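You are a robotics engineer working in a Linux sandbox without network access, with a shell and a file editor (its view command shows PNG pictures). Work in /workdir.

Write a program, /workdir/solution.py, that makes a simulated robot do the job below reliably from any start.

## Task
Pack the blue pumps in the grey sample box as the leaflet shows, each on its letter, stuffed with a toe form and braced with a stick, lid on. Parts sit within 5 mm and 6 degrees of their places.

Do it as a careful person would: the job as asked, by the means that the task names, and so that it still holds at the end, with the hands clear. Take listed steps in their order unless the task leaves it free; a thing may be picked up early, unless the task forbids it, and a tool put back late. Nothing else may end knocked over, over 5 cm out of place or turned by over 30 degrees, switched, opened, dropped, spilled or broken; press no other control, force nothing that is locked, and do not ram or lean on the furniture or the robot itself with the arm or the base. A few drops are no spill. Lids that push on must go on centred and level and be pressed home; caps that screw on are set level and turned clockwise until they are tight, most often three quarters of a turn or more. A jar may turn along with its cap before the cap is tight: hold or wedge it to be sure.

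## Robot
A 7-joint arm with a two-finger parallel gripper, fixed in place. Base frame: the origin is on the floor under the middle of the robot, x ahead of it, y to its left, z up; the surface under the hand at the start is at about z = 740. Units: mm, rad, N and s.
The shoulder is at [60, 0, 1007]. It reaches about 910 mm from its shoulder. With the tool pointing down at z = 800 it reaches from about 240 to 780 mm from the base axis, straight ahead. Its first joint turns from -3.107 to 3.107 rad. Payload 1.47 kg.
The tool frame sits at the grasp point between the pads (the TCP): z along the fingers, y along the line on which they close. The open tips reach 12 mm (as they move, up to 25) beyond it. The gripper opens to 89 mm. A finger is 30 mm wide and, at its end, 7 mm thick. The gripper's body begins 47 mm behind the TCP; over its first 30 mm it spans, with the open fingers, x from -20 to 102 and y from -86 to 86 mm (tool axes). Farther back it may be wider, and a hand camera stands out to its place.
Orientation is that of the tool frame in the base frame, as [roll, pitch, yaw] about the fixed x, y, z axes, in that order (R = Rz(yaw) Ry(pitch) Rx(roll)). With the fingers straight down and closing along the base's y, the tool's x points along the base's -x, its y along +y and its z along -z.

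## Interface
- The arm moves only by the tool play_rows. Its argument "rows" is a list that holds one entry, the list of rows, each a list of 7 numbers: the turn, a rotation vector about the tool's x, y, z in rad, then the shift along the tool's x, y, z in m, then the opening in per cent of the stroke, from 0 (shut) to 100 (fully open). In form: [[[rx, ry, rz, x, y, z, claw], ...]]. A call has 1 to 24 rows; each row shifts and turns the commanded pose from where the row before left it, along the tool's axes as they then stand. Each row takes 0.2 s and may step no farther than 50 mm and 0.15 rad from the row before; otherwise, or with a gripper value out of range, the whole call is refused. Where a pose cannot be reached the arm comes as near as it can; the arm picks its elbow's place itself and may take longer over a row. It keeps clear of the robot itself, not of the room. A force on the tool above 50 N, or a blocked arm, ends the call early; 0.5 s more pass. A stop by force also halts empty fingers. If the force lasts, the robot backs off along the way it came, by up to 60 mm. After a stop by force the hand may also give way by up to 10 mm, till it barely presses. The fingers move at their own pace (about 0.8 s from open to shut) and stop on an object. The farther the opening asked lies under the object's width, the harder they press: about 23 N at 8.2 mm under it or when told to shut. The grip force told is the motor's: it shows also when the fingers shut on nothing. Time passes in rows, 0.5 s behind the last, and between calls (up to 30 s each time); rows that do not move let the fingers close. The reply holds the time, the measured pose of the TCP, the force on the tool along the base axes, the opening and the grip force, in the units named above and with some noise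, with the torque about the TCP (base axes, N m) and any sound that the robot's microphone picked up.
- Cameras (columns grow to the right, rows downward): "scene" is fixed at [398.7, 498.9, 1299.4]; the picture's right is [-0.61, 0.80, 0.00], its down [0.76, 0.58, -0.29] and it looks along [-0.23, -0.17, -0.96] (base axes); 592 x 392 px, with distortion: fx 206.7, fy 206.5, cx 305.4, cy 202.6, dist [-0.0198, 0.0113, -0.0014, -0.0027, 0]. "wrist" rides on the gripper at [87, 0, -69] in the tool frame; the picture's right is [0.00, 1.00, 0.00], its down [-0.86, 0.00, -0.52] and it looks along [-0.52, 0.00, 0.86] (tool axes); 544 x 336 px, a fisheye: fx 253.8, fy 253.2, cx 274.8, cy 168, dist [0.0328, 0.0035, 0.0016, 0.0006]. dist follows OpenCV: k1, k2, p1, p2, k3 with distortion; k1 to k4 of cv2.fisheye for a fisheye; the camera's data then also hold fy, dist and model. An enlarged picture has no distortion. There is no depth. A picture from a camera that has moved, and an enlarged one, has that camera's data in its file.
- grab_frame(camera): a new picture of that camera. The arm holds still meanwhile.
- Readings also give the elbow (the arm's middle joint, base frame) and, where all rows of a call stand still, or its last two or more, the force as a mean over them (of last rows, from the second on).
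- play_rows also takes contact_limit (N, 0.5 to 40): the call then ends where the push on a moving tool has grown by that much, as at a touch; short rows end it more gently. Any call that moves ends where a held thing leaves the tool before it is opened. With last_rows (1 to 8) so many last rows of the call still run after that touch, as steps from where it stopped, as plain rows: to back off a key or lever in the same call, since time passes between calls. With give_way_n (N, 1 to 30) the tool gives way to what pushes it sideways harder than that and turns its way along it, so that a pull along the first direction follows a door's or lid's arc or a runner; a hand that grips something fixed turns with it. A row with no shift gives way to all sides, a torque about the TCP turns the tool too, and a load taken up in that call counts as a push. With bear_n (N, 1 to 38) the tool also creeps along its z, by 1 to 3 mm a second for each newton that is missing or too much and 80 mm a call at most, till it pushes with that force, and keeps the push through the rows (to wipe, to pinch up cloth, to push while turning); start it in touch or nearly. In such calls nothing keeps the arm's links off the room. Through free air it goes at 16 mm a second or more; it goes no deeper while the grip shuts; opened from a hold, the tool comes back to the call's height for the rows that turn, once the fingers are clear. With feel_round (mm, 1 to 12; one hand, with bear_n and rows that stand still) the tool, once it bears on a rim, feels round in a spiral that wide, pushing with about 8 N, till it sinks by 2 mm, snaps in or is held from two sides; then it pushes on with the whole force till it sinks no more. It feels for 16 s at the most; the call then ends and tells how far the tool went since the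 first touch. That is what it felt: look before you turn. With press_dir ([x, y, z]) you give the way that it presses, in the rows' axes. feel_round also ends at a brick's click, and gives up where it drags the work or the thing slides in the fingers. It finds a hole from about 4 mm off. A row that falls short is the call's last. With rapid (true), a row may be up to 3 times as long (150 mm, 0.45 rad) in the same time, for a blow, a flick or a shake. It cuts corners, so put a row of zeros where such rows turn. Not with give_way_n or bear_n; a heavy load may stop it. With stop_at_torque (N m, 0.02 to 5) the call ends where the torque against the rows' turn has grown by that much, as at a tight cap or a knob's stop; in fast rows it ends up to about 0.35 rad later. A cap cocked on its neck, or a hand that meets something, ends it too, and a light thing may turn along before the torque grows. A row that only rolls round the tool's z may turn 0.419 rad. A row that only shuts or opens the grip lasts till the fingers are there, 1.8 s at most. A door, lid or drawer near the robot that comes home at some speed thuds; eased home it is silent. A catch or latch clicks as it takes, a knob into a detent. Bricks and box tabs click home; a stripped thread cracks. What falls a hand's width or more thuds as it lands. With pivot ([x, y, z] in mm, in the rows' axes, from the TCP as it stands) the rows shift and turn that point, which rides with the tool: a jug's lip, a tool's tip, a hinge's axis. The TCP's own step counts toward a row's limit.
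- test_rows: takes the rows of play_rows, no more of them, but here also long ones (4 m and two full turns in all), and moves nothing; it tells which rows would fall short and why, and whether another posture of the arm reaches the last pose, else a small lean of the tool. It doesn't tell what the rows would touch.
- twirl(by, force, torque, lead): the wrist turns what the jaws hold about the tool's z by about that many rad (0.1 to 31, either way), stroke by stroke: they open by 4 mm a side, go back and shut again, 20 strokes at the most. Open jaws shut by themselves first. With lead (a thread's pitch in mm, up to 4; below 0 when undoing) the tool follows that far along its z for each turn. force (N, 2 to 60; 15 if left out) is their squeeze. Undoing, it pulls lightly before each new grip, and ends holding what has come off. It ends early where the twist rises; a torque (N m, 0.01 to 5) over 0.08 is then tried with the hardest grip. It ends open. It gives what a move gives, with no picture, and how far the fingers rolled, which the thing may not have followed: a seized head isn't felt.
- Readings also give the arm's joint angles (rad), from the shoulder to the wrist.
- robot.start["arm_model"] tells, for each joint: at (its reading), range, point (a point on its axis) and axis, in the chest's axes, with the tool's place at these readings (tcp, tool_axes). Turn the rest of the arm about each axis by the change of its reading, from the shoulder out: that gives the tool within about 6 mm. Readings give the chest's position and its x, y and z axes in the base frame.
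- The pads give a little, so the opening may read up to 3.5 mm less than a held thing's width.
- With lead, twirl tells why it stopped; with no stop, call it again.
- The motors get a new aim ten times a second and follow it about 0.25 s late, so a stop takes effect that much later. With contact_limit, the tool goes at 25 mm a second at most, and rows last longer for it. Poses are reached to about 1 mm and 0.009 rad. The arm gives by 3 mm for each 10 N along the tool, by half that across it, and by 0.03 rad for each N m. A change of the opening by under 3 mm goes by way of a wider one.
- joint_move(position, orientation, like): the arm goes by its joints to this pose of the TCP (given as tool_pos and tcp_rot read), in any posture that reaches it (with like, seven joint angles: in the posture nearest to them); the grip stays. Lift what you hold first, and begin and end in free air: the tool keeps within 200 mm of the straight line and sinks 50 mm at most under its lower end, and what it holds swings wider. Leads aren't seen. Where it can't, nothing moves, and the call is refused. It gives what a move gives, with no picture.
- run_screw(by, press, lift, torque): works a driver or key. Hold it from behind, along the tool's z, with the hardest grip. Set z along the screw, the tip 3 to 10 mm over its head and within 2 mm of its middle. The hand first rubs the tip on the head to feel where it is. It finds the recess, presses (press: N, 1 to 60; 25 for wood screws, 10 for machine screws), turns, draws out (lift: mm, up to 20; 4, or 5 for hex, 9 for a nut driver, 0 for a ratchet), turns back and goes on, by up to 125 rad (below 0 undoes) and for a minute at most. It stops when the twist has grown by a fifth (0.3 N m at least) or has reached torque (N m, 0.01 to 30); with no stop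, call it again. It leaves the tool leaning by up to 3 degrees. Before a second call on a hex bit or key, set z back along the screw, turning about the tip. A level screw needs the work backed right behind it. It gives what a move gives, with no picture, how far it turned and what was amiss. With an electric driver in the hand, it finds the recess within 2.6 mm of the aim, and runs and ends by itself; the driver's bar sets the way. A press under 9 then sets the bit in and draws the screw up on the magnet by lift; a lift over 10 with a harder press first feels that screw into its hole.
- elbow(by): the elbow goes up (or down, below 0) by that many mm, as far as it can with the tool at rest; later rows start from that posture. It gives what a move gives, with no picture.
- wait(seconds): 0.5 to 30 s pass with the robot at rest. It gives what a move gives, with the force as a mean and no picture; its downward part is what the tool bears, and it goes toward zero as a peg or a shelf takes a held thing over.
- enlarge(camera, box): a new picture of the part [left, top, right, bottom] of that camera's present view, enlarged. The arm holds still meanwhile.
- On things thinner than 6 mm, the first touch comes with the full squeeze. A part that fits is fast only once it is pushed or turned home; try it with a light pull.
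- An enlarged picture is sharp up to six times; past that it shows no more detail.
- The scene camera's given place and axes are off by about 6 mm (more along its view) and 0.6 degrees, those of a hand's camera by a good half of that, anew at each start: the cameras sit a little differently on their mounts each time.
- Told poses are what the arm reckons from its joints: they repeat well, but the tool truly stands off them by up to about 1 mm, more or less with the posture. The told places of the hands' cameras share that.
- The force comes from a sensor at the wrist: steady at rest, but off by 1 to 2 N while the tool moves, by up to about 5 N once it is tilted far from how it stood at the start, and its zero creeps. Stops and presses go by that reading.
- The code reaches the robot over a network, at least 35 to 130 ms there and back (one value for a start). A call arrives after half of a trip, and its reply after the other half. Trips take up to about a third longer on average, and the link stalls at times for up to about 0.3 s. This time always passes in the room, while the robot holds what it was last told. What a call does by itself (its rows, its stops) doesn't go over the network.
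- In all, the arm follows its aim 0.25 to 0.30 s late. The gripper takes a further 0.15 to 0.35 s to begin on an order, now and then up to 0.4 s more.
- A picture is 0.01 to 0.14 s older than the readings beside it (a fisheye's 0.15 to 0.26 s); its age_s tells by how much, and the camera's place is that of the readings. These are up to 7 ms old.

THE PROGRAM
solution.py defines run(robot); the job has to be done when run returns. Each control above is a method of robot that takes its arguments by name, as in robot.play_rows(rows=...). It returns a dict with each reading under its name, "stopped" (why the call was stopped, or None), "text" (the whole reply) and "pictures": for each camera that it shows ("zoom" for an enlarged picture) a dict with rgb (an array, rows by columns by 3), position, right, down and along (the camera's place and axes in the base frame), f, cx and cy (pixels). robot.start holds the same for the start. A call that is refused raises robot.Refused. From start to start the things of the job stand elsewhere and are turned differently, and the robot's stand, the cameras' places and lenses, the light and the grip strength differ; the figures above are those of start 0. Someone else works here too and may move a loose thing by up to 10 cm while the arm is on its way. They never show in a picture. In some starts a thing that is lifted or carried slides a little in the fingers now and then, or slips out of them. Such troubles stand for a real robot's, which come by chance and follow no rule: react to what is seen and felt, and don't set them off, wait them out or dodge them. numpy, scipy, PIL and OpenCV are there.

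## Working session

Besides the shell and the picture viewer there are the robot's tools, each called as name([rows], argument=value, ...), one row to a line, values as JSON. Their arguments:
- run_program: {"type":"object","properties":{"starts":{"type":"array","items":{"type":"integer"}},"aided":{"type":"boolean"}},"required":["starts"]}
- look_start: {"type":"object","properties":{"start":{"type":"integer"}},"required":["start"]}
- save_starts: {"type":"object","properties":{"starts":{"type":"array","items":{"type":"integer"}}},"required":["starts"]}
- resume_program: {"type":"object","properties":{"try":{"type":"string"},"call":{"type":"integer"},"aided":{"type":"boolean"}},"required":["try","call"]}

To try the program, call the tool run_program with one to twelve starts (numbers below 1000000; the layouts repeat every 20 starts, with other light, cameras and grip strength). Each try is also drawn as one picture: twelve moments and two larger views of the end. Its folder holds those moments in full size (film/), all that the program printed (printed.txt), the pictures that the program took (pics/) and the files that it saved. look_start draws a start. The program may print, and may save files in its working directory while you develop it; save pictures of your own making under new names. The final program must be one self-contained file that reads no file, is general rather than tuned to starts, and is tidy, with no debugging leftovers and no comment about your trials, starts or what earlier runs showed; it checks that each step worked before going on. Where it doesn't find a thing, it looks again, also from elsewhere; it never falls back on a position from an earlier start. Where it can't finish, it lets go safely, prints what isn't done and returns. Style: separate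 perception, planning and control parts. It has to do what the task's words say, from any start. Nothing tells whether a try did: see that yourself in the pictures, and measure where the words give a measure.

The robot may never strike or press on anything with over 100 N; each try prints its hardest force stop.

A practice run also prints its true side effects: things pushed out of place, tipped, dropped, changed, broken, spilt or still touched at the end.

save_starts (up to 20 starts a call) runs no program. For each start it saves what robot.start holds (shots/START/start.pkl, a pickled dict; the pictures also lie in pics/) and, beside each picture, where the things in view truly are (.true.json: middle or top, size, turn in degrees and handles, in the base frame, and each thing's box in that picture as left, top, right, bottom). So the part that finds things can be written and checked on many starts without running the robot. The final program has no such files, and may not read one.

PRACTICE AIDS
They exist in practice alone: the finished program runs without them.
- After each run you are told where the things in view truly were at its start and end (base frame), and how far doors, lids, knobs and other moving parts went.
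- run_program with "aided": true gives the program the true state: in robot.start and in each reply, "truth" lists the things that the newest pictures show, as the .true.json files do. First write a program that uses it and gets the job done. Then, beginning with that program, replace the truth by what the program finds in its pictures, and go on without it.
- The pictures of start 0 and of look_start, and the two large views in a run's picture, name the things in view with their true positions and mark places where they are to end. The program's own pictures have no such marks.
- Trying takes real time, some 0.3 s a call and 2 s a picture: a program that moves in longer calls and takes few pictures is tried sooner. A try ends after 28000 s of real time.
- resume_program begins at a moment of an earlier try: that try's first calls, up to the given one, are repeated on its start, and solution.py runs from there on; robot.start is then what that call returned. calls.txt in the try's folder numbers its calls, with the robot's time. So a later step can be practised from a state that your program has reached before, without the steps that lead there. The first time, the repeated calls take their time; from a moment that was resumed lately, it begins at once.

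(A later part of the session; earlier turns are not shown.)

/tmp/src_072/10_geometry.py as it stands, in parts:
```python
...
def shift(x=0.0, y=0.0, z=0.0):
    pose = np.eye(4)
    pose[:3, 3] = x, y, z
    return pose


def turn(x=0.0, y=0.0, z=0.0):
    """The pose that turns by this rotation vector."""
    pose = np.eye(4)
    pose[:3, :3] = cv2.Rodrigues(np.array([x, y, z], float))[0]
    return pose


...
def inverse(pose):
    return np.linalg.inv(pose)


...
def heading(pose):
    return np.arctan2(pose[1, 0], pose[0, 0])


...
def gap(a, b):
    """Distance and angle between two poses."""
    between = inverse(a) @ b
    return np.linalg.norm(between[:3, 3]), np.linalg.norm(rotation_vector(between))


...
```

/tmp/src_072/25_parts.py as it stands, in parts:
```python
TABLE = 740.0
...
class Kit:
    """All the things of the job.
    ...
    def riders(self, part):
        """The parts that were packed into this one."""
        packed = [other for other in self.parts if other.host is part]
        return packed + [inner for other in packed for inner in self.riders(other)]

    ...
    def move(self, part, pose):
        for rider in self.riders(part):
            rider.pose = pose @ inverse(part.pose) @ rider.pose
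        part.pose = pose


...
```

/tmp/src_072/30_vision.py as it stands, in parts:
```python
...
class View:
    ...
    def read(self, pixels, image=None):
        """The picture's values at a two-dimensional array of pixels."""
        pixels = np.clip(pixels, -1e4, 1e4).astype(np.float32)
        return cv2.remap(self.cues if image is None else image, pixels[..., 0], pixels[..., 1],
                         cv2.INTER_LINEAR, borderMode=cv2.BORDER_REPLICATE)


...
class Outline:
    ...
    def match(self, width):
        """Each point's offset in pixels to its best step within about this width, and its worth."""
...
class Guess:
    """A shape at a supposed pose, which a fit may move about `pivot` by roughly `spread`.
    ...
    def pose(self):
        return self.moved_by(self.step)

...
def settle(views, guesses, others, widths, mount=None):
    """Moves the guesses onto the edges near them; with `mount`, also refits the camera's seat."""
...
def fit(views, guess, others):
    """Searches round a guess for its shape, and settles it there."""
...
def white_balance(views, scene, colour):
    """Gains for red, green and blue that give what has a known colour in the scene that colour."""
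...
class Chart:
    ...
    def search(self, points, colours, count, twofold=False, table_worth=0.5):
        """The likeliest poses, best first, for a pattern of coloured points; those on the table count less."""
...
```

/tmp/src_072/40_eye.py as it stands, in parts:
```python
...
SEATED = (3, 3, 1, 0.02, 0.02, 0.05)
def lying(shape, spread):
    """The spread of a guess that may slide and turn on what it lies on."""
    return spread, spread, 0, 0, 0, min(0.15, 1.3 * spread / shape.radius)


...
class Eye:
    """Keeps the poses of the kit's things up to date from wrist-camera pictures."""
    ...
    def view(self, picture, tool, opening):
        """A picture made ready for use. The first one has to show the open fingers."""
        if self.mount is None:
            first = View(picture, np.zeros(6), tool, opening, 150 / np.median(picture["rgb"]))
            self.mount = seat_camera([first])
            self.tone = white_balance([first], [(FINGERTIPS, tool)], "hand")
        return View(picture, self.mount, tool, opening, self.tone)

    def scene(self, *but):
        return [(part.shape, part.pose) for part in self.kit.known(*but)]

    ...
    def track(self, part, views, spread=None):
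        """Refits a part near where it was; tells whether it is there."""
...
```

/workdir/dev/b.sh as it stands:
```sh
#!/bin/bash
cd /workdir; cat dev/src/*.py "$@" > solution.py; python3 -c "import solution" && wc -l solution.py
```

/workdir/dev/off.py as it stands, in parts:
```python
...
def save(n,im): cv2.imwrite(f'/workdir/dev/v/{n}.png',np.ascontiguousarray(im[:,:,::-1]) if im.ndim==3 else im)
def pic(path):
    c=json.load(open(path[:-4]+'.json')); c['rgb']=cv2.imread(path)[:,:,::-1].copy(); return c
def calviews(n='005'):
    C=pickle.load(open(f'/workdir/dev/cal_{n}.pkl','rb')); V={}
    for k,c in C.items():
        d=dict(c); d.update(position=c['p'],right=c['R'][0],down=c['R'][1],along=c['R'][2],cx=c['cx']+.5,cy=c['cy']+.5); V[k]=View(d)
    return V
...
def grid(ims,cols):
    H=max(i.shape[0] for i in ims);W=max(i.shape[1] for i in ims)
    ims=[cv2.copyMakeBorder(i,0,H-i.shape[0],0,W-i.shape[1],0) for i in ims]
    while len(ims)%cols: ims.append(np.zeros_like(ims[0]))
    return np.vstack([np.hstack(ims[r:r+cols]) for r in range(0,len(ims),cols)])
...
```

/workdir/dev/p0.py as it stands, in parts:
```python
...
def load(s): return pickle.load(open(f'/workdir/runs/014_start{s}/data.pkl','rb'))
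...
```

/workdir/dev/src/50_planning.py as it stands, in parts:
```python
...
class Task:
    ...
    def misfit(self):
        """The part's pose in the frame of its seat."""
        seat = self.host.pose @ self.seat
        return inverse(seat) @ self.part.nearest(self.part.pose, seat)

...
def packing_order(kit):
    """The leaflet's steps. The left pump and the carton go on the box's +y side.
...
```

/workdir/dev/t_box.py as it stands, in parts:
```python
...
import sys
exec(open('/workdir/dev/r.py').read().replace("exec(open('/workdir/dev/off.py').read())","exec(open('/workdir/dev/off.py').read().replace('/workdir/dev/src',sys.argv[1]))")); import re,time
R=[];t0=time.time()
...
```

```bash
cd /workdir; export OMP_NUM_THREADS=1 OPENBLAS_NUM_THREADS=1; cat runs/035_start87/pics/002_wrist.json | head -c 900; echo; cat > dev/chk.py <<'E'
"measure the packed box from an unaided run's own pictures: dev/chk.py 074"
exec(open('/workdir/dev/off.py').read())
np.set_printoptions(precision=1,suppress=True)
ims=[]
for d in sorted(glob.glob(f'/workdir/runs/{sys.argv[1]}_*')):
    P=[pic(f) for f in sorted(glob.glob(d+'/pics/*_wrist.png'))]
    def cam(c):
        T=shift(*c['position']); T[:3,:3]=Rotation.from_matrix(np.array([c['right'],c['down'],c['along']],float).T).as_matrix(); return T
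    st=json.load(open(d+'/pics/000_wrist.json')); 
    # camera in tool frame
    Ct=shift(87,0,-69); Ct[:3,:3]=Rotation.from_matrix(np.array([[0,1,0],[-.857,0,-.515],[-.515,0,.857]]).T).as_matrix()
    tool=lambda c:cam(c)@inverse(Ct)
    k=Kit(); E=Eye(k); E.view(P[1],tool(P[1]),88.9)
    I=[i for i,c in enumerate(P) if abs(tool(c)[2,3]-955)<9 and tool(c)[2,2]<-.995]
    I=[i for i in I if i-1 in I and gap(tool(P[i]),tool(P[i-1]))[1]>3][-1]
    V=[E.view(P[i],tool(P[i]),56) for i in (I-1,I)]
    k.box.pose=shift(*(V[0].tool[:2,3]+V[1].tool[:2,3])/2,TABLE)@turn(z=heading(V[0].tool)); k.station.pose=k.box.pose@turn(z=np.pi/2)@shift(-220)
    tasks=list(dict.fromkeys(packing_order(k)[:-1])); k.station.pose=None
    for t in tasks: t.part.pose=t.host.pose@t.seat; t.part.host=t.host
    E.tone=white_balance(V,[(k.box.shape,k.box.pose)]+E.scene(k.box),'rim') if 0 else E.tone
    G=[Guess(k.box.shape,k.box.pose,lying(k.box.shape,5))]+[Guess(t.part.shape,t.part.pose,SEATED) for t in tasks]
    E.track(k.box,V,lying(k.box.shape,4))
    G=[Guess(k.box.shape,k.box.pose,lying(k.box.shape,5))]+[Guess(t.part.shape,t.part.pose,SEATED) for t in tasks]
    E.mount=settle(V,G,[],(4,2.5,1.5,1,1),E.mount); k.move(k.box,G[0].pose)
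    out=[]
    for t in tasks:
        g=fit(V,Guess(t.part.shape,t.part.pose,SEATED,shaded=True),E.scene(t.part)+[(r.shape,r.pose) for r in k.riders(t.part)]); k.move(t.part,g.pose); o=t.misfit()
        a=np.arccos(min(o[0,0],1)) if t.part.name=='stick' else gap(np.eye(4),o)[1]
        out.append(f"{t.part.name.split()[-1][:4]} {np.linalg.norm(o[:3,3]):.1f}/{np.degrees(a):.0f}"+('?' if g.merit<.33 else ''))
    pr=[l.strip()[:70] for l in open(d+'/printed.txt') if l.strip()]
    print(d.split('/')[-1],' '.join(out)); [print('    ',l) for l in pr]
    im=V[1].rgb[:,60:-60].copy(); cv2.putText(im,d.split('start')[-1],(4,22),0,.8,(255,0,0),2); ims.append(im)
save('chk',grid(ims,4))
E
python3 dev/chk.py 035
```

```text
{"position": [492.3, -79.8, 1180.1], "right": [-0.1798, -0.9837, -0.0032], "down": [-0.9837, 0.1798, 0.0011], "along": [-0.0005, 0.0033, -1.0], "f": 253.8, "cx": 274.8, "cy": 168.0, "fy": 253.2, "dist": [0.0328, 0.0035, 0.0016, 0.0006], "model": "fisheye", "age_s": 0.207}
035_start83 divi 3.3/1? pump 5.0/1? pump 1.5/2? form 7.7/2? form 5.5/2? stic 0.0/0? stic 4.8/6? cart 8.4/1? sach 8.8/0?
     Once more: stopped in row 15: the held thing left the tool; the comman
     Once more: the carton is not to be seen.
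     Once more: the carton is not where it was.
     Once more: the carton is not where it was.
     Once more: the carton is not where it was.
     Once more: the carton is not where it was.
     Once more: the carton is not where it was.
     Not done: the carton is not packed. Still out of the box: lid, carton,
035_start84 divi 3.3/3 pump 1.1/1 pump 1.1/1 form 1.5/1 form 1.1/1 stic 2.0/0 stic 1.4/1 cart 1.0/2 sach 1.0/1
035_start85 divi 1.8/1 pump 1.4/1 pump 0.5/1 form 1.4/0 form 1.1/1 stic 1.2/0 stic 0.6/1 cart 1.3/2 sach 1.7/1
     Once more: the lid is not under the hand.
     Once more: the lid is not where it was.
     Once more: stopped in row 22: the held thing left the tool; the comman
     Once more: the sachet is not in the box.
     Once more: the lid does not go in.
     Once more: the box is not where it was.
035_start86 divi 0.8/1 pump 1.0/0 pump 0.9/0 form 1.2/1 form 1.7/1 stic 0.5/1 stic 2.4/1 cart 2.0/1 sach 1.8/1
     Once more: the carton sits badly.
     Once more: the carton does not go in.
     Once more: the carton does not go in.
     Once more: the carton does not go in.
     Once more: the carton does not go in.
     Once more: the carton does not go in.
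     Once more: the carton does not go in.
     Not done: the carton is not packed. Still out of the box: lid, carton.
035_start87 divi 3.5/2 pump 1.2/1 pump 1.2/1 form 1.3/1 form 1.0/2 stic 0.7/1 stic 0.8/1 cart 1.6/3 sach 0.9/1
     Once more: the divider does not go in.
     Once more: the left pump is not where it was.
035_start88 divi 1.7/0 pump 1.1/1 pump 0.4/0 form 2.2/1 form 0.6/2 stic 0.4/1 stic 1.3/1 cart 2.4/2 sach 1.0/1
```

```bash
cd /workdir; dev/b.sh; awk 'length>120' solution.py | wc -l; rm -rf /tmp/src_074; cp -r dev/src /tmp/src_074; md5sum solution.py; ls -d runs/*_start23[89] runs/*_start2[4-9]? 2>/dev/null
```

```text
2437 solution.py
0
183148268b5e3a070e903f1afd44f451  solution.py
```

run_program(starts=[238,239,240,241,242,243,244,245,246,247,248,249], aided=false)

```text
start 238: the program ran to its end; ended at 787 s after 354 calls; force stops 0; side effects: none; picture: runs/074_start238/film.png
truly, at the start (base frame, mm): sample box middle [363.0, 376.0, 787.0], turned -43.0 degrees; sample box lid middle [117.0, 581.0, 756.0], turned 48.0 degrees; box divider middle [235.0, 272.0, 775.0], turned -39.0 degrees; left blue pump middle [553.0, 109.0, 781.0], turned -135.0 degrees; pulp toe form middle [547.0, 248.0, 755.0], turned -132.0 degrees; shoe stick middle [681.0, 215.0, 759.0], turned -127.0 degrees; right blue pump middle [468.0, 38.0, 781.0], turned -137.0 degrees; pulp toe form middle [601.0, 188.0, 755.0], turned -134.0 degrees; shoe stick middle [706.0, 249.0, 759.0], turned -127.0 degrees; drying sachet middle [691.0, 94.0, 748.0], turned -61.0 degrees; heel tip carton middle [329.0, 699.0, 752.0], turned -109.0 degrees; leaflet middle [510.0, 510.0, 963.0], turned -45.0 degrees
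truly, at the end (base frame, mm): sample box lid middle [360.0, 379.0, 820.0], turned -44.0 degrees; leaflet middle [510.0, 510.0, 963.0], turned -45.0 degrees; stick rest middle [693.0, 232.0, 750.0], turned -37.0 degrees
truly, parts that move: pink shoebox right inner wall turns from 90 (shut) to 0 (open) degrees: 0 at the start, 0 to 0 on the way, 0 at the end; pink shoebox right wall top turns from 90 (shut) to 0 (open) degrees: 0 at the start, 0 to 0 on the way, 0 at the end
Once more: the carton is not under the hand.
Once more: the carton is not where it was.

start 239: the program ran to its end; ended at 716 s after 320 calls; force stops 0; side effects: none; picture: runs/074_start239/film.png
truly, at the start (base frame, mm): sample box middle [523.0, -2.0, 787.0], turned -94.0 degrees; sample box lid middle [495.0, 344.0, 756.0], turned -1.0 degrees; box divider middle [355.0, -35.0, 775.0], turned -90.0 degrees; left blue pump middle [473.0, -320.0, 781.0], turned 178.0 degrees; pulp toe form middle [561.0, -253.0, 755.0], turned 178.0 degrees; shoe stick middle [625.0, -357.0, 759.0], turned 179.0 degrees; right blue pump middle [360.0, -305.0, 781.0], turned -179.0 degrees; pulp toe form middle [558.0, -356.0, 755.0], turned -176.0 degrees; shoe stick middle [667.0, -358.0, 759.0], turned 179.0 degrees; drying sachet middle [556.0, -425.0, 748.0], turned -90.0 degrees; heel tip carton middle [710.0, 298.0, 752.0], turned -154.0 degrees; leaflet middle [722.0, 0.0, 963.0], turned -90.0 degrees; size label middle [352.0, 650.0, 815.0], turned -90.0 degrees; label feeder middle [389.0, 650.0, 777.0], turned -90.0 degrees
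truly, at the end (base frame, mm): sample box middle [523.0, -2.0, 787.0], turned -94.0 degrees; sample box lid middle [523.0, -1.0, 820.0], turned -94.0 degrees; leaflet middle [722.0, 0.0, 963.0], turned -90.0 degrees; stick rest middle [645.0, -357.0, 750.0], turned -91.0 degrees
truly, parts that move: pink shoebox right inner wall turns from 90 (shut) to 0 (open) degrees: 0 at the start, 0 to 0 on the way, 0 at the end; pink shoebox right wall top turns from 90 (shut) to 0 (open) degrees: 0 at the start, 0 to 0 on the way, 0 at the end; pink shoebox right outer wall turns from 90 (shut) to 0 (open) degrees: -0 at the start, -0 to -0 on the way, -0 at the end

start 240: the program ran to its end; ended at 797 s after 358 calls; force stops 0; side effects: none; picture: runs/074_start240/film.png
truly, at the start (base frame, mm): sample box middle [365.0, 390.0, 787.0], turned -45.0 degrees; sample box lid middle [126.0, 577.0, 756.0], turned 44.0 degrees; box divider middle [252.0, 272.0, 775.0], turned -44.0 degrees; left blue pump middle [553.0, 119.0, 781.0], turned -136.0 degrees; pulp toe form middle [548.0, 238.0, 755.0], turned -130.0 degrees; shoe stick middle [721.0, 229.0, 759.0], turned -96.0 degrees; right blue pump middle [487.0, 27.0, 781.0], turned -131.0 degrees; pulp toe form middle [630.0, 157.0, 755.0], turned -135.0 degrees; shoe stick middle [726.0, 271.0, 759.0], turned -96.0 degrees; drying sachet middle [700.0, 94.0, 748.0], turned -37.0 degrees; heel tip carton middle [300.0, 748.0, 752.0], turned -111.0 degrees; leaflet middle [510.0, 510.0, 963.0], turned -45.0 degrees
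truly, at the end (base frame, mm): sample box middle [364.0, 390.0, 787.0], turned -45.0 degrees; sample box lid middle [361.0, 390.0, 820.0], turned -45.0 degrees; leaflet middle [510.0, 510.0, 963.0], turned -45.0 degrees; stick rest middle [724.0, 250.0, 750.0], turned -6.0 degrees
truly, parts that move: pink shoebox right inner wall turns from 90 (shut) to 0 (open) degrees: 0 at the start, 0 to 0 on the way, 0 at the end; pink shoebox right wall top turns from 90 (shut) to 0 (open) degrees: 0 at the start, 0 to 0 on the way, 0 at the end
Once more: the right pump is not under the hand.
Once more: the right pump is not where it was.
Once more: stopped in row 1: the held thing left the tool; the commanded pose is now the measured one.

start 241: the program ran to its end; ended at 852 s after 386 calls; force stops 0; side effects: none; picture: runs/074_start241/film.png
truly, at the start (base frame, mm): sample box middle [522.0, -7.0, 787.0], turned -90.0 degrees; sample box lid middle [501.0, 333.0, 756.0], turned 3.0 degrees; box divider middle [360.0, 45.0, 775.0], turned -93.0 degrees; left blue pump middle [468.0, -314.0, 781.0], turned -180.0 degrees; pulp toe form middle [559.0, -215.0, 755.0], turned -179.0 degrees; shoe stick middle [635.0, -359.0, 759.0], turned -166.0 degrees; right blue pump middle [364.0, -326.0, 781.0], turned 177.0 degrees; pulp toe form middle [556.0, -334.0, 755.0], turned -180.0 degrees; shoe stick middle [675.0, -349.0, 759.0], turned -166.0 degrees; drying sachet middle [547.0, -405.0, 748.0], turned -89.0 degrees; heel tip carton middle [736.0, 248.0, 752.0], turned -162.0 degrees; stick rest middle [654.0, -354.0, 750.0], turned -76.0 degrees
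truly, at the end (base frame, mm): sample box middle [522.0, -3.0, 787.0], turned -90.0 degrees; sample box lid middle [522.0, -2.0, 820.0], turned -90.0 degrees; leaflet middle [722.0, 0.0, 963.0], turned -90.0 degrees; stick rest middle [656.0, -353.0, 750.0], turned -77.0 degrees
truly, parts that move: pink shoebox right inner wall turns from 90 (shut) to 0 (open) degrees: 0 at the start, 0 to 0 on the way, 0 at the end; pink shoebox right wall top turns from 90 (shut) to 0 (open) degrees: 0 at the start, 0 to 0 on the way, 0 at the end; pink shoebox right outer wall turns from 90 (shut) to 0 (open) degrees: -0 at the start, -0 to -0 on the way, -0 at the end
Once more: the left pump does not sit well in the fingers.
Once more: stopped in row 10: the held thing left the tool; the commanded pose is now the measured one.
Once more: stopped in row 11: the held thing left the tool; the commanded pose is now the measured one.

start 242: the program ran to its end; ended at 782 s after 347 calls; force stops 0; side effects: none; picture: runs/074_start242/film.png
truly, at the start (base frame, mm): sample box middle [520.0, 17.0, 787.0], turned -84.0 degrees; sample box lid middle [496.0, 322.0, 756.0], turned -7.0 degrees; box divider middle [355.0, 35.0, 775.0], turned -93.0 degrees; left blue pump middle [470.0, -320.0, 781.0], turned 178.0 degrees; pulp toe form middle [584.0, -228.0, 755.0], turned 168.0 degrees; shoe stick middle [674.0, -299.0, 759.0], turned 165.0 degrees; right blue pump middle [362.0, -311.0, 781.0], turned 179.0 degrees; pulp toe form middle [577.0, -315.0, 755.0], turned 167.0 degrees; shoe stick middle [714.0, -310.0, 759.0], turned 165.0 degrees; drying sachet middle [564.0, -409.0, 748.0], turned -76.0 degrees; heel tip carton middle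 [735.0, 247.0, 752.0], turned 149.0 degrees; flannel middle [456.0, -593.0, 757.0], its own corners [[350.0, -578.0, 742.0], [440.0, -631.0, 742.0], [558.0, -621.0, 741.0], [480.0, -529.0, 741.0]], 23% lying open
truly, at the end (base frame, mm): sample box middle [520.0, 18.0, 787.0], turned -84.0 degrees; sample box lid middle [521.0, 20.0, 820.0], turned -84.0 degrees; leaflet middle [722.0, 0.0, 963.0], turned -90.0 degrees; stick rest middle [694.0, -305.0, 750.0], turned -105.0 degrees
truly, parts that move: pink shoebox right inner wall turns from 90 (shut) to 0 (open) degrees: 0 at the start, 0 to 0 on the way, 0 at the end; pink shoebox right wall top turns from 90 (shut) to 0 (open) degrees: 0 at the start, 0 to 0 on the way, 0 at the end; pink shoebox right outer wall turns from 90 (shut) to 0 (open) degrees: -0 at the start, -0 to -0 on the way, -0 at the end
Once more: the lid is not under the hand.

start 243: the program ran to its end; ended at 769 s after 351 calls; force stops 0; side effects: none; picture: runs/074_start243/film.png
truly, at the start (base frame, mm): sample box middle [524.0, 9.0, 787.0], turned -86.0 degrees; sample box lid middle [510.0, 289.0, 756.0], turned 1.0 degrees; box divider middle [355.0, 30.0, 775.0], turned -88.0 degrees; left blue pump middle [470.0, -307.0, 781.0], turned 179.0 degrees; pulp toe form middle [571.0, -218.0, 755.0], turned 167.0 degrees; shoe stick middle [662.0, -293.0, 759.0], turned 169.0 degrees; right blue pump middle [368.0, -325.0, 781.0], turned -179.0 degrees; pulp toe form middle [558.0, -347.0, 755.0], turned 169.0 degrees; shoe stick middle [703.0, -300.0, 759.0], turned 169.0 degrees; drying sachet middle [557.0, -421.0, 748.0], turned -83.0 degrees; leaflet middle [722.0, 0.0, 963.0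], turned -90.0 degrees
truly, at the end (base frame, mm): sample box middle [524.0, 9.0, 787.0], turned -86.0 degrees; sample box lid middle [523.0, 7.0, 820.0], turned -86.0 degrees; leaflet middle [722.0, 0.0, 963.0], turned -90.0 degrees; stick rest middle [684.0, -297.0, 750.0], turned -101.0 degrees
truly, parts that move: pink shoebox right inner wall turns from 90 (shut) to 0 (open) degrees: 0 at the start, 0 to 0 on the way, 0 at the end; pink shoebox right wall top turns from 90 (shut) to 0 (open) degrees: 0 at the start, 0 to 0 on the way, 0 at the end; pink shoebox right outer wall turns from 90 (shut) to 0 (open) degrees: -0 at the start, -0 to -0 on the way, -0 at the end
Once more: the carton is not under the hand.
Once more: the carton is not where it was.
Once more: the lid is not under the hand.

start 244: the program ran to its end; ended at 742 s after 332 calls; force stops 0; side effects: none; picture: runs/074_start244/film.png
truly, at the start (base frame, mm): sample box middle [336.0, 393.0, 787.0], turned -52.0 degrees; sample box lid middle [112.0, 579.0, 756.0], turned 45.0 degrees; box divider middle [239.0, 251.0, 775.0], turned -45.0 degrees; left blue pump middle [558.0, 108.0, 781.0], turned -135.0 degrees; pulp toe form middle [569.0, 226.0, 755.0], turned -140.0 degrees; shoe stick middle [661.0, 238.0, 759.0], turned -129.0 degrees; right blue pump middle [474.0, 46.0, 781.0], turned -142.0 degrees; pulp toe form middle [655.0, 142.0, 755.0], turned -139.0 degrees; shoe stick middle [687.0, 271.0, 759.0], turned -129.0 degrees; drying sachet middle [715.0, 108.0, 748.0], turned -54.0 degrees; heel tip carton middle [291.0, 752.0, 752.0], turned -145.0 degrees
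truly, at the end (base frame, mm): sample box middle [336.0, 394.0, 787.0], turned -38.0 degrees; sample box lid middle [335.0, 395.0, 820.0], turned -38.0 degrees; leaflet middle [510.0, 511.0, 963.0], turned -45.0 degrees; stick rest middle [674.0, 254.0, 750.0], turned -39.0 degrees
truly, parts that move: pink shoebox right inner wall turns from 90 (shut) to 0 (open) degrees: 0 at the start, 0 to 0 on the way, 0 at the end; pink shoebox right wall top turns from 90 (shut) to 0 (open) degrees: 0 at the start, 0 to 0 on the way, 0 at the end

start 245: the program ran to its end; ended at 736 s after 345 calls; force stops 0; side effects: none; picture: runs/074_start245/film.png
truly, at the start (base frame, mm): sample box middle [336.0, 394.0, 787.0], turned -50.0 degrees; sample box lid middle [124.0, 598.0, 756.0], turned 42.0 degrees; box divider middle [262.0, 244.0, 775.0], turned -46.0 degrees; left blue pump middle [553.0, 109.0, 781.0], turned -135.0 degrees; pulp toe form middle [540.0, 254.0, 755.0], turned -145.0 degrees; shoe stick middle [669.0, 262.0, 759.0], turned -147.0 degrees; right blue pump middle [490.0, 46.0, 781.0], turned -135.0 degrees; pulp toe form middle [611.0, 194.0, 755.0], turned -114.0 degrees; shoe stick middle [705.0, 285.0, 759.0], turned -147.0 degrees; drying sachet middle [720.0, 126.0, 748.0], turned -39.0 degrees; heel tip carton middle [291.0, 744.0, 752.0], turned -118.0 degrees
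truly, at the end (base frame, mm): sample box lid middle [338.0, 371.0, 820.0], turned -41.0 degrees; leaflet middle [510.0, 510.0, 963.0], turned -45.0 degrees; stick rest middle [687.0, 274.0, 750.0], turned -58.0 degrees
truly, parts that move: pink shoebox right inner wall turns from 90 (shut) to 0 (open) degrees: 0 at the start, 0 to 0 on the way, 0 at the end; pink shoebox right wall top turns from 90 (shut) to 0 (open) degrees: 0 at the start, 0 to 0 on the way, 0 at the end; pink shoebox right outer wall turns from 90 (shut) to 0 (open) degrees: -0 at the start, -0 to -0 on the way, -0 at the end
Once more: the box is not where it was.

start 246: the program ran to its end; ended at 672 s after 259 calls; force stops 0; side effects: none; picture: runs/074_start246/film.png
truly, at the start (base frame, mm): sample box middle [520.0, 37.0, 787.0], turned -82.0 degrees; sample box lid middle [501.0, 325.0, 756.0], turned -2.0 degrees; box divider middle [360.0, 0.0, 775.0], turned -90.0 degrees; left blue pump middle [473.0, -296.0, 781.0], turned 179.0 degrees; pulp toe form middle [576.0, -248.0, 755.0], turned 173.0 degrees; shoe stick middle [676.0, -305.0, 759.0], turned 163.0 degrees; right blue pump middle [367.0, -306.0, 781.0], turned -176.0 degrees; pulp toe form middle [576.0, -365.0, 755.0], turned 175.0 degrees; shoe stick middle [717.0, -317.0, 759.0], turned 163.0 degrees; drying sachet middle [566.0, -434.0, 748.0], turned -94.0 degrees; heel tip carton middle [716.0, 249.0, 752.0], turned -165.0 degrees
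truly, at the end (base frame, mm): sample box middle [520.0, 37.0, 787.0], turned -82.0 degrees; sample box lid middle [501.0, 325.0, 756.0], turned -2.0 degrees; box divider middle [517.0, 60.0, 777.0], turned -82.0 degrees; left blue pump middle [558.0, 66.0, 783.0], turned -172.0 degrees; pulp toe form middle [461.0, 107.0, 763.0], turned 10.0 degrees; shoe stick middle [554.0, 100.0, 780.0], turned -173.0 degrees; right blue pump middle [468.0, 53.0, 783.0], turned 9.0 degrees; pulp toe form middle [567.0, 12.0, 763.0], turned -171.0 degrees; shoe stick middle [698.0, -265.0, 759.0], turned -36.0 degrees; drying sachet middle [566.0, -434.0, 748.0], turned -94.0 degrees; heel tip carton middle [716.0, 249.0, 752.0], turned -165.0 degrees; stick rest middle [694.0, -307.0, 750.0], turned -106.0 degrees; leaflet middle [722.0, 0.0, 963.0], turned -90.0 degrees; flannel middle [456.0, -593.0, 757.0], its own corners [[350.0, -578.0, 742.0], [440.0, -631.0, 742.0], [558.0, -621.0, 741.0], [480.0, -529.0, 741.0]], 23% lying open
Once more: stopped in row 12: the held thing left the tool; the commanded pose is now the measured one.
Once more: stopped in row 21: the held thing left the tool; the commanded pose is now the measured one.
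Once more: the fingers have not closed on the stick.
Once more: the stick cannot be gripped where it lies.
Once more: the stick cannot be gripped where it lies.
Once more: the stick cannot be gripped where it lies.
Once more: the stick cannot be gripped where it lies.
Once more: the stick cannot be gripped where it lies.
Not done: the stick is not packed. Still out of the box: lid, stick, carton, sachet.

start 247: the program ran to its end; ended at 847 s after 364 calls; force stops 0; side effects: none; picture: runs/074_start247/film.png
truly, at the start (base frame, mm): sample box middle [360.0, 387.0, 787.0], turned -43.0 degrees; sample box lid middle [144.0, 576.0, 756.0], turned 43.0 degrees; box divider middle [247.0, 271.0, 775.0], turned -35.0 degrees; left blue pump middle [553.0, 109.0, 781.0], turned -135.0 degrees; pulp toe form middle [562.0, 276.0, 755.0], turned -138.0 degrees; shoe stick middle [716.0, 206.0, 759.0], turned -109.0 degrees; right blue pump middle [488.0, 25.0, 781.0], turned -134.0 degrees; pulp toe form middle [603.0, 172.0, 755.0], turned -129.0 degrees; shoe stick middle [730.0, 246.0, 759.0], turned -109.0 degrees; drying sachet middle [694.0, 93.0, 748.0], turned -41.0 degrees; heel tip carton middle [327.0, 733.0, 752.0], turned -112.0 degrees
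truly, at the end (base frame, mm): sample box lid middle [358.0, 389.0, 820.0], turned -44.0 degrees; leaflet middle [510.0, 510.0, 963.0], turned -45.0 degrees
truly, parts that move: pink shoebox right inner wall turns from 90 (shut) to 0 (open) degrees: 0 at the start, 0 to 0 on the way, 0 at the end; pink shoebox right wall top turns from 90 (shut) to 0 (open) degrees: 0 at the start, 0 to 0 on the way, 0 at the end
Once more: stopped in row 9: the held thing left the tool; the commanded pose is now the measured one.

start 248: the program ran to its end; ended at 726 s after 323 calls; force stops 0; side effects: none; picture: runs/074_start248/film.png
truly, at the start (base frame, mm): sample box middle [343.0, 404.0, 787.0], turned -40.0 degrees; sample box lid middle [108.0, 581.0, 756.0], turned 44.0 degrees; box divider middle [254.0, 263.0, 775.0], turned -43.0 degrees; left blue pump middle [558.0, 107.0, 781.0], turned -134.0 degrees; pulp toe form middle [545.0, 266.0, 755.0], turned -146.0 degrees; shoe stick middle [675.0, 263.0, 759.0], turned -149.0 degrees; right blue pump middle [490.0, 46.0, 781.0], turned -135.0 degrees; pulp toe form middle [639.0, 159.0, 755.0], turned -136.0 degrees; shoe stick middle [711.0, 285.0, 759.0], turned -149.0 degrees; drying sachet middle [697.0, 124.0, 748.0], turned -39.0 degrees; heel tip carton middle [331.0, 729.0, 752.0], turned -160.0 degrees; stick rest middle [692.0, 274.0, 750.0], turned -59.0 degrees; leaflet middle [510.0, 510.0, 963.0], turned -45.0 degrees; flannel middle [742.0, -97.0, 757.0], its own corners [[656.0, -161.0, 742.0], [757.0, -135.0, 742.0], [834.0, -45.0, 741.0], [714.0, -35.0, 741.0]], 23% lying open
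truly, at the end (base frame, mm): sample box middle [342.0, 405.0, 787.0], turned -40.0 degrees; sample box lid middle [342.0, 404.0, 820.0], turned -40.0 degrees; leaflet middle [510.0, 510.0, 963.0], turned -45.0 degrees; stick rest middle [693.0, 274.0, 750.0], turned -58.0 degrees
truly, parts that move: pink shoebox right inner wall turns from 90 (shut) to 0 (open) degrees: 0 at the start, 0 to 0 on the way, 0 at the end; pink shoebox right wall top turns from 90 (shut) to 0 (open) degrees: 0 at the start, 0 to 0 on the way, 0 at the end
Once more: the arm falls short.
Once more: the carton is not where it was.

start 249: the program ran to its end; ended at 802 s after 355 calls; force stops 0; side effects: none; picture: runs/074_start249/film.png
truly, at the start (base frame, mm): sample box middle [531.0, 119.0, 787.0], turned -89.0 degrees; sample box lid middle [496.0, 435.0, 756.0], turned 3.0 degrees; box divider middle [372.0, 77.0, 775.0], turned -91.0 degrees; left blue pump middle [475.0, -209.0, 781.0], turned -179.0 degrees; pulp toe form middle [565.0, -125.0, 755.0], turned 169.0 degrees; shoe stick middle [685.0, -194.0, 759.0], turned -169.0 degrees; right blue pump middle [369.0, -205.0, 781.0], turned -177.0 degrees; pulp toe form middle [560.0, -235.0, 755.0], turned 179.0 degrees; shoe stick middle [726.0, -186.0, 759.0], turned -169.0 degrees; drying sachet middle [579.0, -306.0, 748.0], turned -91.0 degrees; flannel middle [456.0, -493.0, 757.0], its own corners [[350.0, -478.0, 742.0], [440.0, -531.0, 742.0], [558.0, -521.0, 741.0], [480.0, -429.0, 741.0]], 23% lying open; stick rest middle [705.0, -190.0, 750.0], turned -79.0 degrees
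truly, at the end (base frame, mm): sample box middle [532.0, 120.0, 787.0], turned -90.0 degrees; sample box lid middle [530.0, 118.0, 820.0], turned -90.0 degrees; leaflet middle [722.0, 100.0, 963.0], turned -90.0 degrees; stick rest middle [706.0, -189.0, 750.0], turned -80.0 degrees
truly, parts that move: pink shoebox right inner wall turns from 90 (shut) to 0 (open) degrees: 0 at the start, 0 to 0 on the way, 0 at the end
Once more: stopped in row 6: the held thing left the tool; the commanded pose is now the measured one.
Once more: the carton is not under the hand.
Once more: the carton is not where it was.
Once more: stopped in row 12: the held thing left the tool; the commanded pose is now the measured one.
```

```bash
cd /workdir; export OMP_NUM_THREADS=1 OPENBLAS_NUM_THREADS=1; python3 dev/chk.py 074
```

```text
074_start238 divi 1.6/1 pump 0.9/1 pump 0.3/1 form 1.3/1 form 1.8/2 stic 1.5/1 stic 1.2/1 cart 0.6/2 sach 0.5/1
     Once more: the carton is not under the hand.
     Once more: the carton is not where it was.
074_start239 divi 1.4/0 pump 0.9/1 pump 1.2/0 form 0.8/1 form 2.1/2 stic 1.2/1 stic 0.7/1 cart 2.0/2 sach 1.7/0
074_start240 divi 1.6/1 pump 1.0/1 pump 0.5/1 form 1.4/1 form 2.0/1 stic 1.9/1 stic 0.7/1 cart 1.7/3 sach 1.2/1
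     Once more: the right pump is not under the hand.
     Once more: the right pump is not where it was.
     Once more: stopped in row 1: the held thing left the tool; the command
074_start241 divi 2.6/2 pump 0.8/0 pump 0.5/0 form 1.7/1 form 1.1/2 stic 0.8/0 stic 0.9/0 cart 1.5/3 sach 2.8/0
     Once more: the left pump does not sit well in the fingers.
     Once more: stopped in row 10: the held thing left the tool; the comman
     Once more: stopped in row 11: the held thing left the tool; the comman
074_start242 divi 2.7/2 pump 1.2/1 pump 0.4/0 form 1.2/1 form 0.5/1 stic 0.9/1 stic 0.5/1 cart 1.1/2 sach 1.9/1
     Once more: the lid is not under the hand.
074_start243 divi 1.5/1 pump 1.5/1 pump 0.4/1 form 2.1/1 form 1.1/1 stic 1.0/1 stic 0.7/1 cart 1.6/2 sach 2.4/1
     Once more: the carton is not under the hand.
     Once more: the carton is not where it was.
     Once more: the lid is not under the hand.
074_start244 divi 1.3/1 pump 1.0/1 pump 1.5/0 form 1.6/1 form 1.9/1 stic 0.3/0 stic 0.7/0 cart 1.0/2 sach 1.8/1
074_start245 divi 2.7/2 pump 1.3/1 pump 1.4/1 form 1.7/1 form 2.4/1 stic 0.4/1 stic 0.8/0 cart 1.5/3 sach 2.1/0
     Once more: the box is not where it was.
074_start246 divi 3.5/4? pump 4.0/1? pump 1.5/2? form 4.5/1? form 3.9/3? stic 2.5/0? stic 1.4/1? cart 8.0/1? sach 8.7/1?
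     Once more: stopped in row 12: the held thing left the tool; the comman
     Once more: stopped in row 21: the held thing left the tool; the comman
     Once more: the fingers have not closed on the stick.
     Once more: the stick cannot be gripped where it lies.
     Once more: the stick cannot be gripped where it lies.
     Once more: the stick cannot be gripped where it lies.
     Once more: the stick cannot be gripped where it lies.
     Once more: the stick cannot be gripped where it lies.
     Not done: the stick is not packed. Still out of the box: lid, stick, c
074_start247 divi 1.7/0 pump 1.5/1 pump 0.7/1 form 1.2/0 form 1.7/2 stic 1.4/0 stic 0.9/1 cart 2.0/2 sach 0.6/1
     Once more: stopped in row 9: the held thing left the tool; the command
074_start248 divi 0.8/1 pump 1.8/1 pump 0.9/1 form 1.0/1 form 1.8/1 stic 1.0/1 stic 0.5/0 cart 1.4/2 sach 1.5/1
     Once more: the arm falls short.
     Once more: the carton is not where it was.
074_start249 divi 0.6/1 pump 1.2/1 pump 1.2/1 form 1.8/1 form 0.6/1 stic 0.6/0 stic 1.9/1 cart 1.0/3 sach 1.2/1
     Once more: stopped in row 6: the held thing left the tool; the command
     Once more: the carton is not under the hand.
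     Once more: the carton is not where it was.
     Once more: stopped in row 12: the held thing left the tool; the comman
```

```bash
cd /workdir; grep -n "" runs/074_start246/calls.txt | sed -n '170,262p' | awk '{printf "%s:%s:%s  ", $1,$2,substr($4,1,5)}' | sed -E 's/[0-9]+:([0-9]+):/\1:/g'; echo; ls runs/074_start246/pics | grep wrist.png | tr '\n' ' '; python3 - <<'E'
import glob,numpy as np
from PIL import Image
F=sorted(glob.glob('/workdir/runs/074_start246/pics/*_wrist.png'))
F=[f for f in F if 175<int(f.split('/')[-1][:3])<222][:9]; print([f.split('/')[-1][:3] for f in F])
ims=[np.array(Image.open(f).convert('RGB')) for f in F]
while len(ims)<9: ims.append(0*ims[0])
Image.fromarray(np.vstack([np.hstack(ims[i:i+3]) for i in (0,3,6)])).save('/tmp/a.png')
E
```

```text
170:372.3:play_  171:373.3:elbow  172:375.1:play_  173:375.2:grab_  174:380.2:play_  175:383.9:play_  176:384.0:grab_  177:387.6:play_  178:389.0:play_  179:391.1:play_  180:394.2:play_  181:394.3:grab_  182:395.8:play_  183:400.3:play_  184:406.2:play_  185:406.3:grab_  186:410.5:play_  187:410.6:grab_  188:413.0:play_  189:414.6:play_  190:416.1:play_  191:421.5:play_  192:422.9:play_  193:424.2:play_  194:427.8:play_  195:428.9:play_  196:429.0:grab_  197:430.9:play_  198:434.6:play_  199:435.7:play_  200:435.8:grab_  201:440.1:play_  202:440.2:grab_  203:442.6:play_  204:444.2:play_  205:445.7:play_  206:451.9:play_  207:455.8:play_  208:456.9:play_  209:457.0:grab_  210:491.0:play_  211:492.2:elbow  212:493.3:play_  213:493.4:grab_  214:496.5:play_  215:497.5:play_  216:497.6:grab_  217:500.7:play_  218:501.7:play_  219:501.8:grab_  220:536.1:play_  221:537.1:elbow  222:538.1:play_  223:538.2:grab_  224:541.3:play_  225:542.3:play_  226:542.5:grab_  227:545.8:play_  228:546.9:play_  229:547.0:grab_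  230:581.2:play_  231:582.2:elbow  232:583.4:play_  233:583.5:grab_  234:586.5:play_  235:587.6:play_  236:587.7:grab_  237:590.8:play_  238:591.8:play_  239:591.9:grab_  240:622.8:play_  241:623.8:elbow  242:624.8:play_  243:625.0:grab_  244:627.9:play_  245:628.9:play_  246:629.0:grab_  247:632.0:play_  248:633.0:play_  249:633.1:grab_  250:661.7:play_  251:662.6:elbow  252:663.7:play_  253:663.8:grab_  254:666.7:play_  255:667.8:play_  256:667.9:grab_  257:671.0:play_  258:672.0:play_  259:672.1:grab_  
000_wrist.png 002_wrist.png 006_wrist.png 010_wrist.png 013_wrist.png 017_wrist.png 021_wrist.png 028_wrist.png 030_wrist.png 037_wrist.png 042_wrist.png 045_wrist.png 053_wrist.png 058_wrist.png 061_wrist.png 067_wrist.png 073_wrist.png 075_wrist.png 081_wrist.png 086_wrist.png 089_wrist.png 100_wrist.png 103_wrist.png 107_wrist.png 111_wrist.png 114_wrist.png 120_wrist.png 125_wrist.png 127_wrist.png 133_wrist.png 137_wrist.png 140_wrist.png 145_wrist.png 151_wrist.png 154_wrist.png 160_wrist.png 161_wrist.png 166_wrist.png 168_wrist.png 174_wrist.png 180_wrist.png 183_wrist.png 189_wrist.png 190_wrist.png 195_wrist.png 197_wrist.png 208_wrist.png 212_wrist.png 217_wrist.png 222_wrist.png 224_wrist.png 234_wrist.png 238_wrist.png 240_wrist.png 248_wrist.png 253_wrist.png 256_wrist.png 259_wrist.png 264_wrist.png 267_wrist.png 270_wrist.png 275_wrist.png 278_wrist.png 281_wrist.png 286_wrist.png 289_wrist.png 292_wrist.png 297_wrist.png 300_wrist.png 303_wrist.png ['180', '183', '189', '190', '195', '197', '208', '212', '217']
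```

View /tmp/a.png

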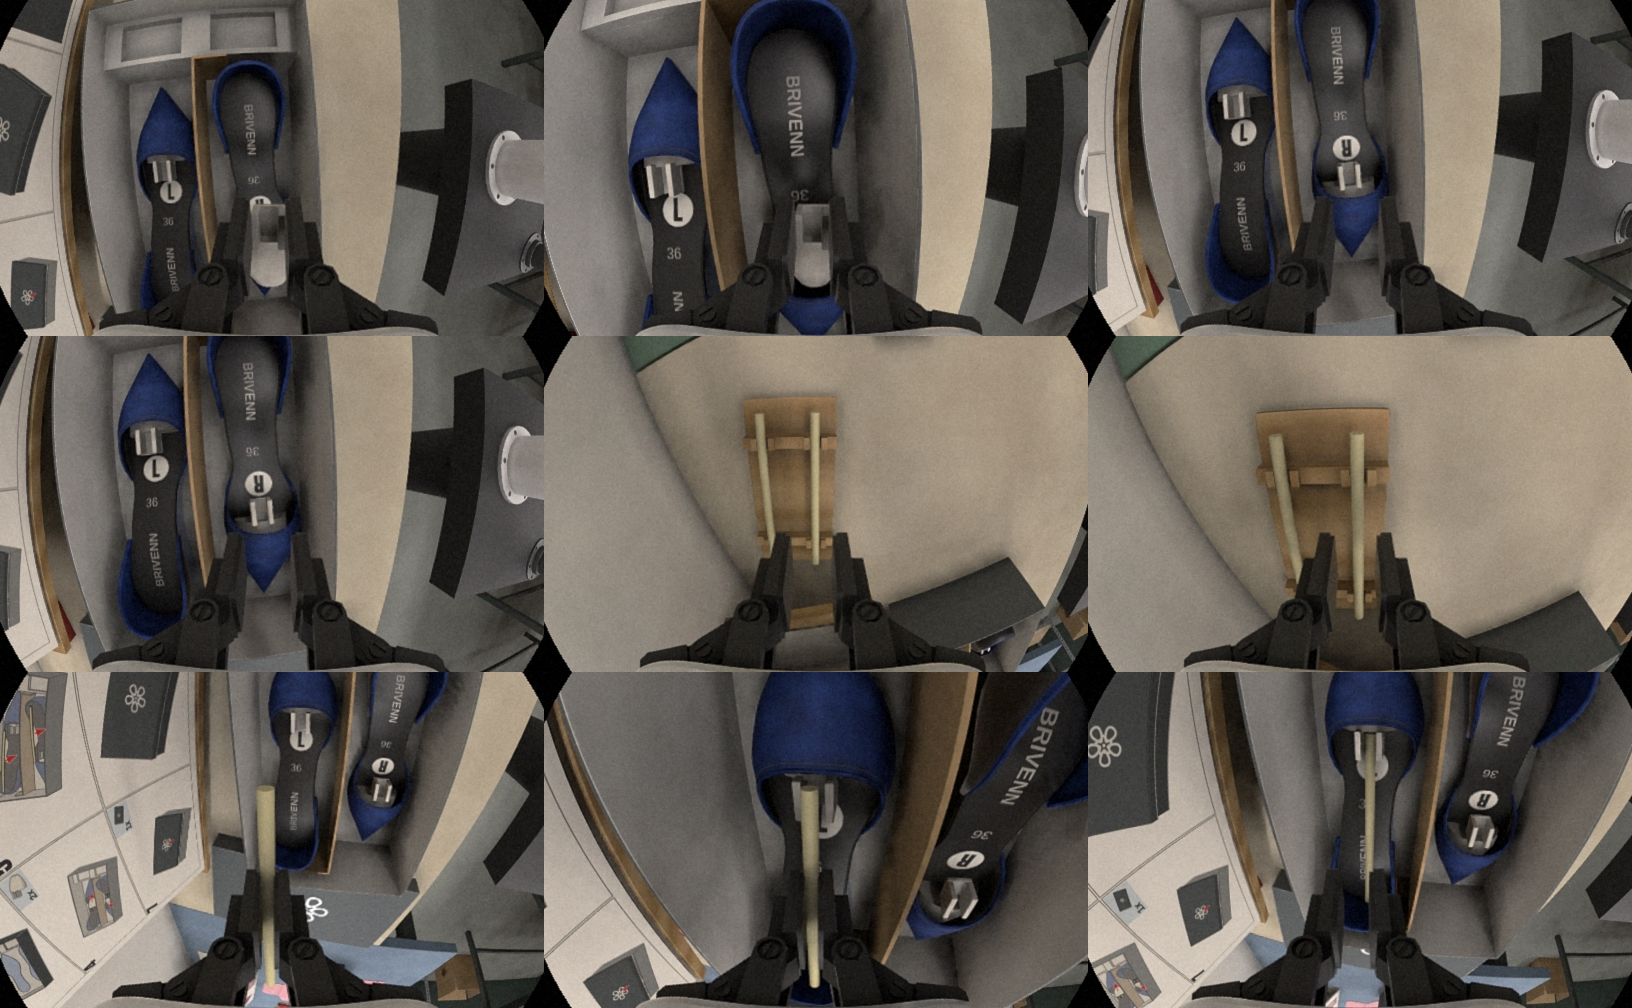

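```bash
cd /workdir; python3 - <<'E'
import glob,numpy as np
from PIL import Image
F=[f'/workdir/runs/074_start246/pics/{n}_wrist.png' for n in (224,234,238,240,248,253)]
ims=[np.array(Image.open(f).convert('RGB')) for f in F]
Image.fromarray(np.vstack([np.hstack(ims[i:i+3]) for i in (0,3)])).save('/tmp/a.png')
E
```

```text
(no output)
```

View /tmp/a.png

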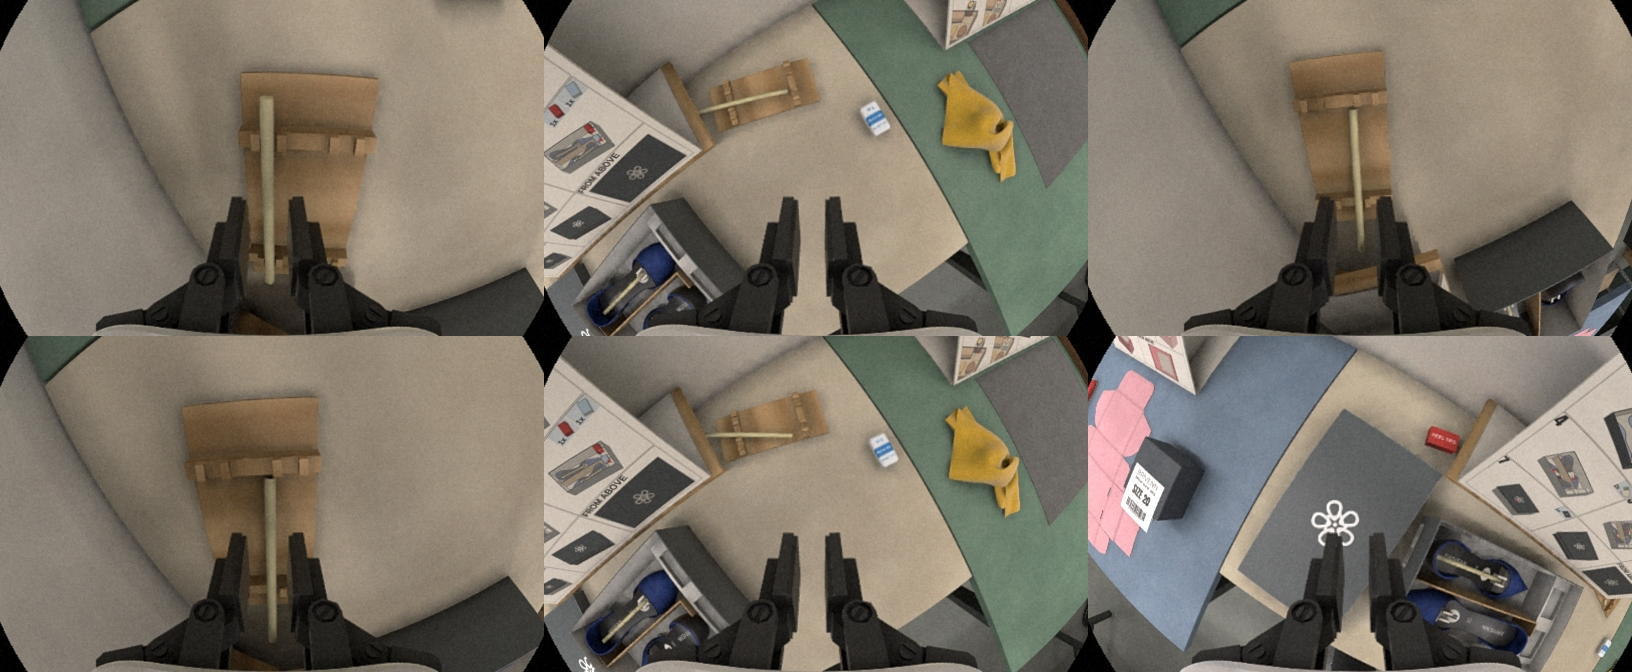

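```bash
cd /workdir; python3 - <<'E'
import glob,re
T=[]
for d in sorted(glob.glob('runs/0[4-7]*_start*')):
    try: L=open(d+'/log.txt').read().splitlines()
    except: continue
    if not any('SURVEY' in l for l in L[:12]): continue
    t0=None
    for i,l in enumerate(L):
        m=re.match(r'\[(\d+)\|',l)
        if not m: continue
        m2=re.search(r'\] (FETCH|DELIVER) (.*)',l)
        if m2: part=m2.group(2)
        if ' shut ' in l: t0=int(m[1])
        if 'PRINT' in l and 'held thing left' in l: T.append((int(m[1])-t0,part[:5]))
print(sorted(T))
E
```

```text
[(3, 'left '), (3, 'toe f'), (4, 'divid'), (4, 'divid'), (4, 'divid'), (4, 'divid'), (4, 'left '), (4, 'left '), (4, 'left '), (4, 'right'), (4, 'right'), (5, 'carto'), (5, 'divid'), (5, 'left '), (5, 'left '), (5, 'left '), (5, 'toe f'), (6, 'divid'), (6, 'divid'), (6, 'left '), (6, 'left '), (7, 'divid'), (7, 'left '), (8, 'right'), (8, 'toe f'), (9, 'carto'), (9, 'divid'), (9, 'left '), (9, 'sache'), (9, 'toe f'), (10, 'carto'), (10, 'left '), (11, 'carto'), (11, 'divid'), (11, 'left '), (11, 'sache'), (11, 'stick'), (12, 'left '), (12, 'toe f'), (13, 'sache'), (13, 'stick'), (14, 'divid'), (14, 'sache'), (15, 'divid'), (75, 'lid')]
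```

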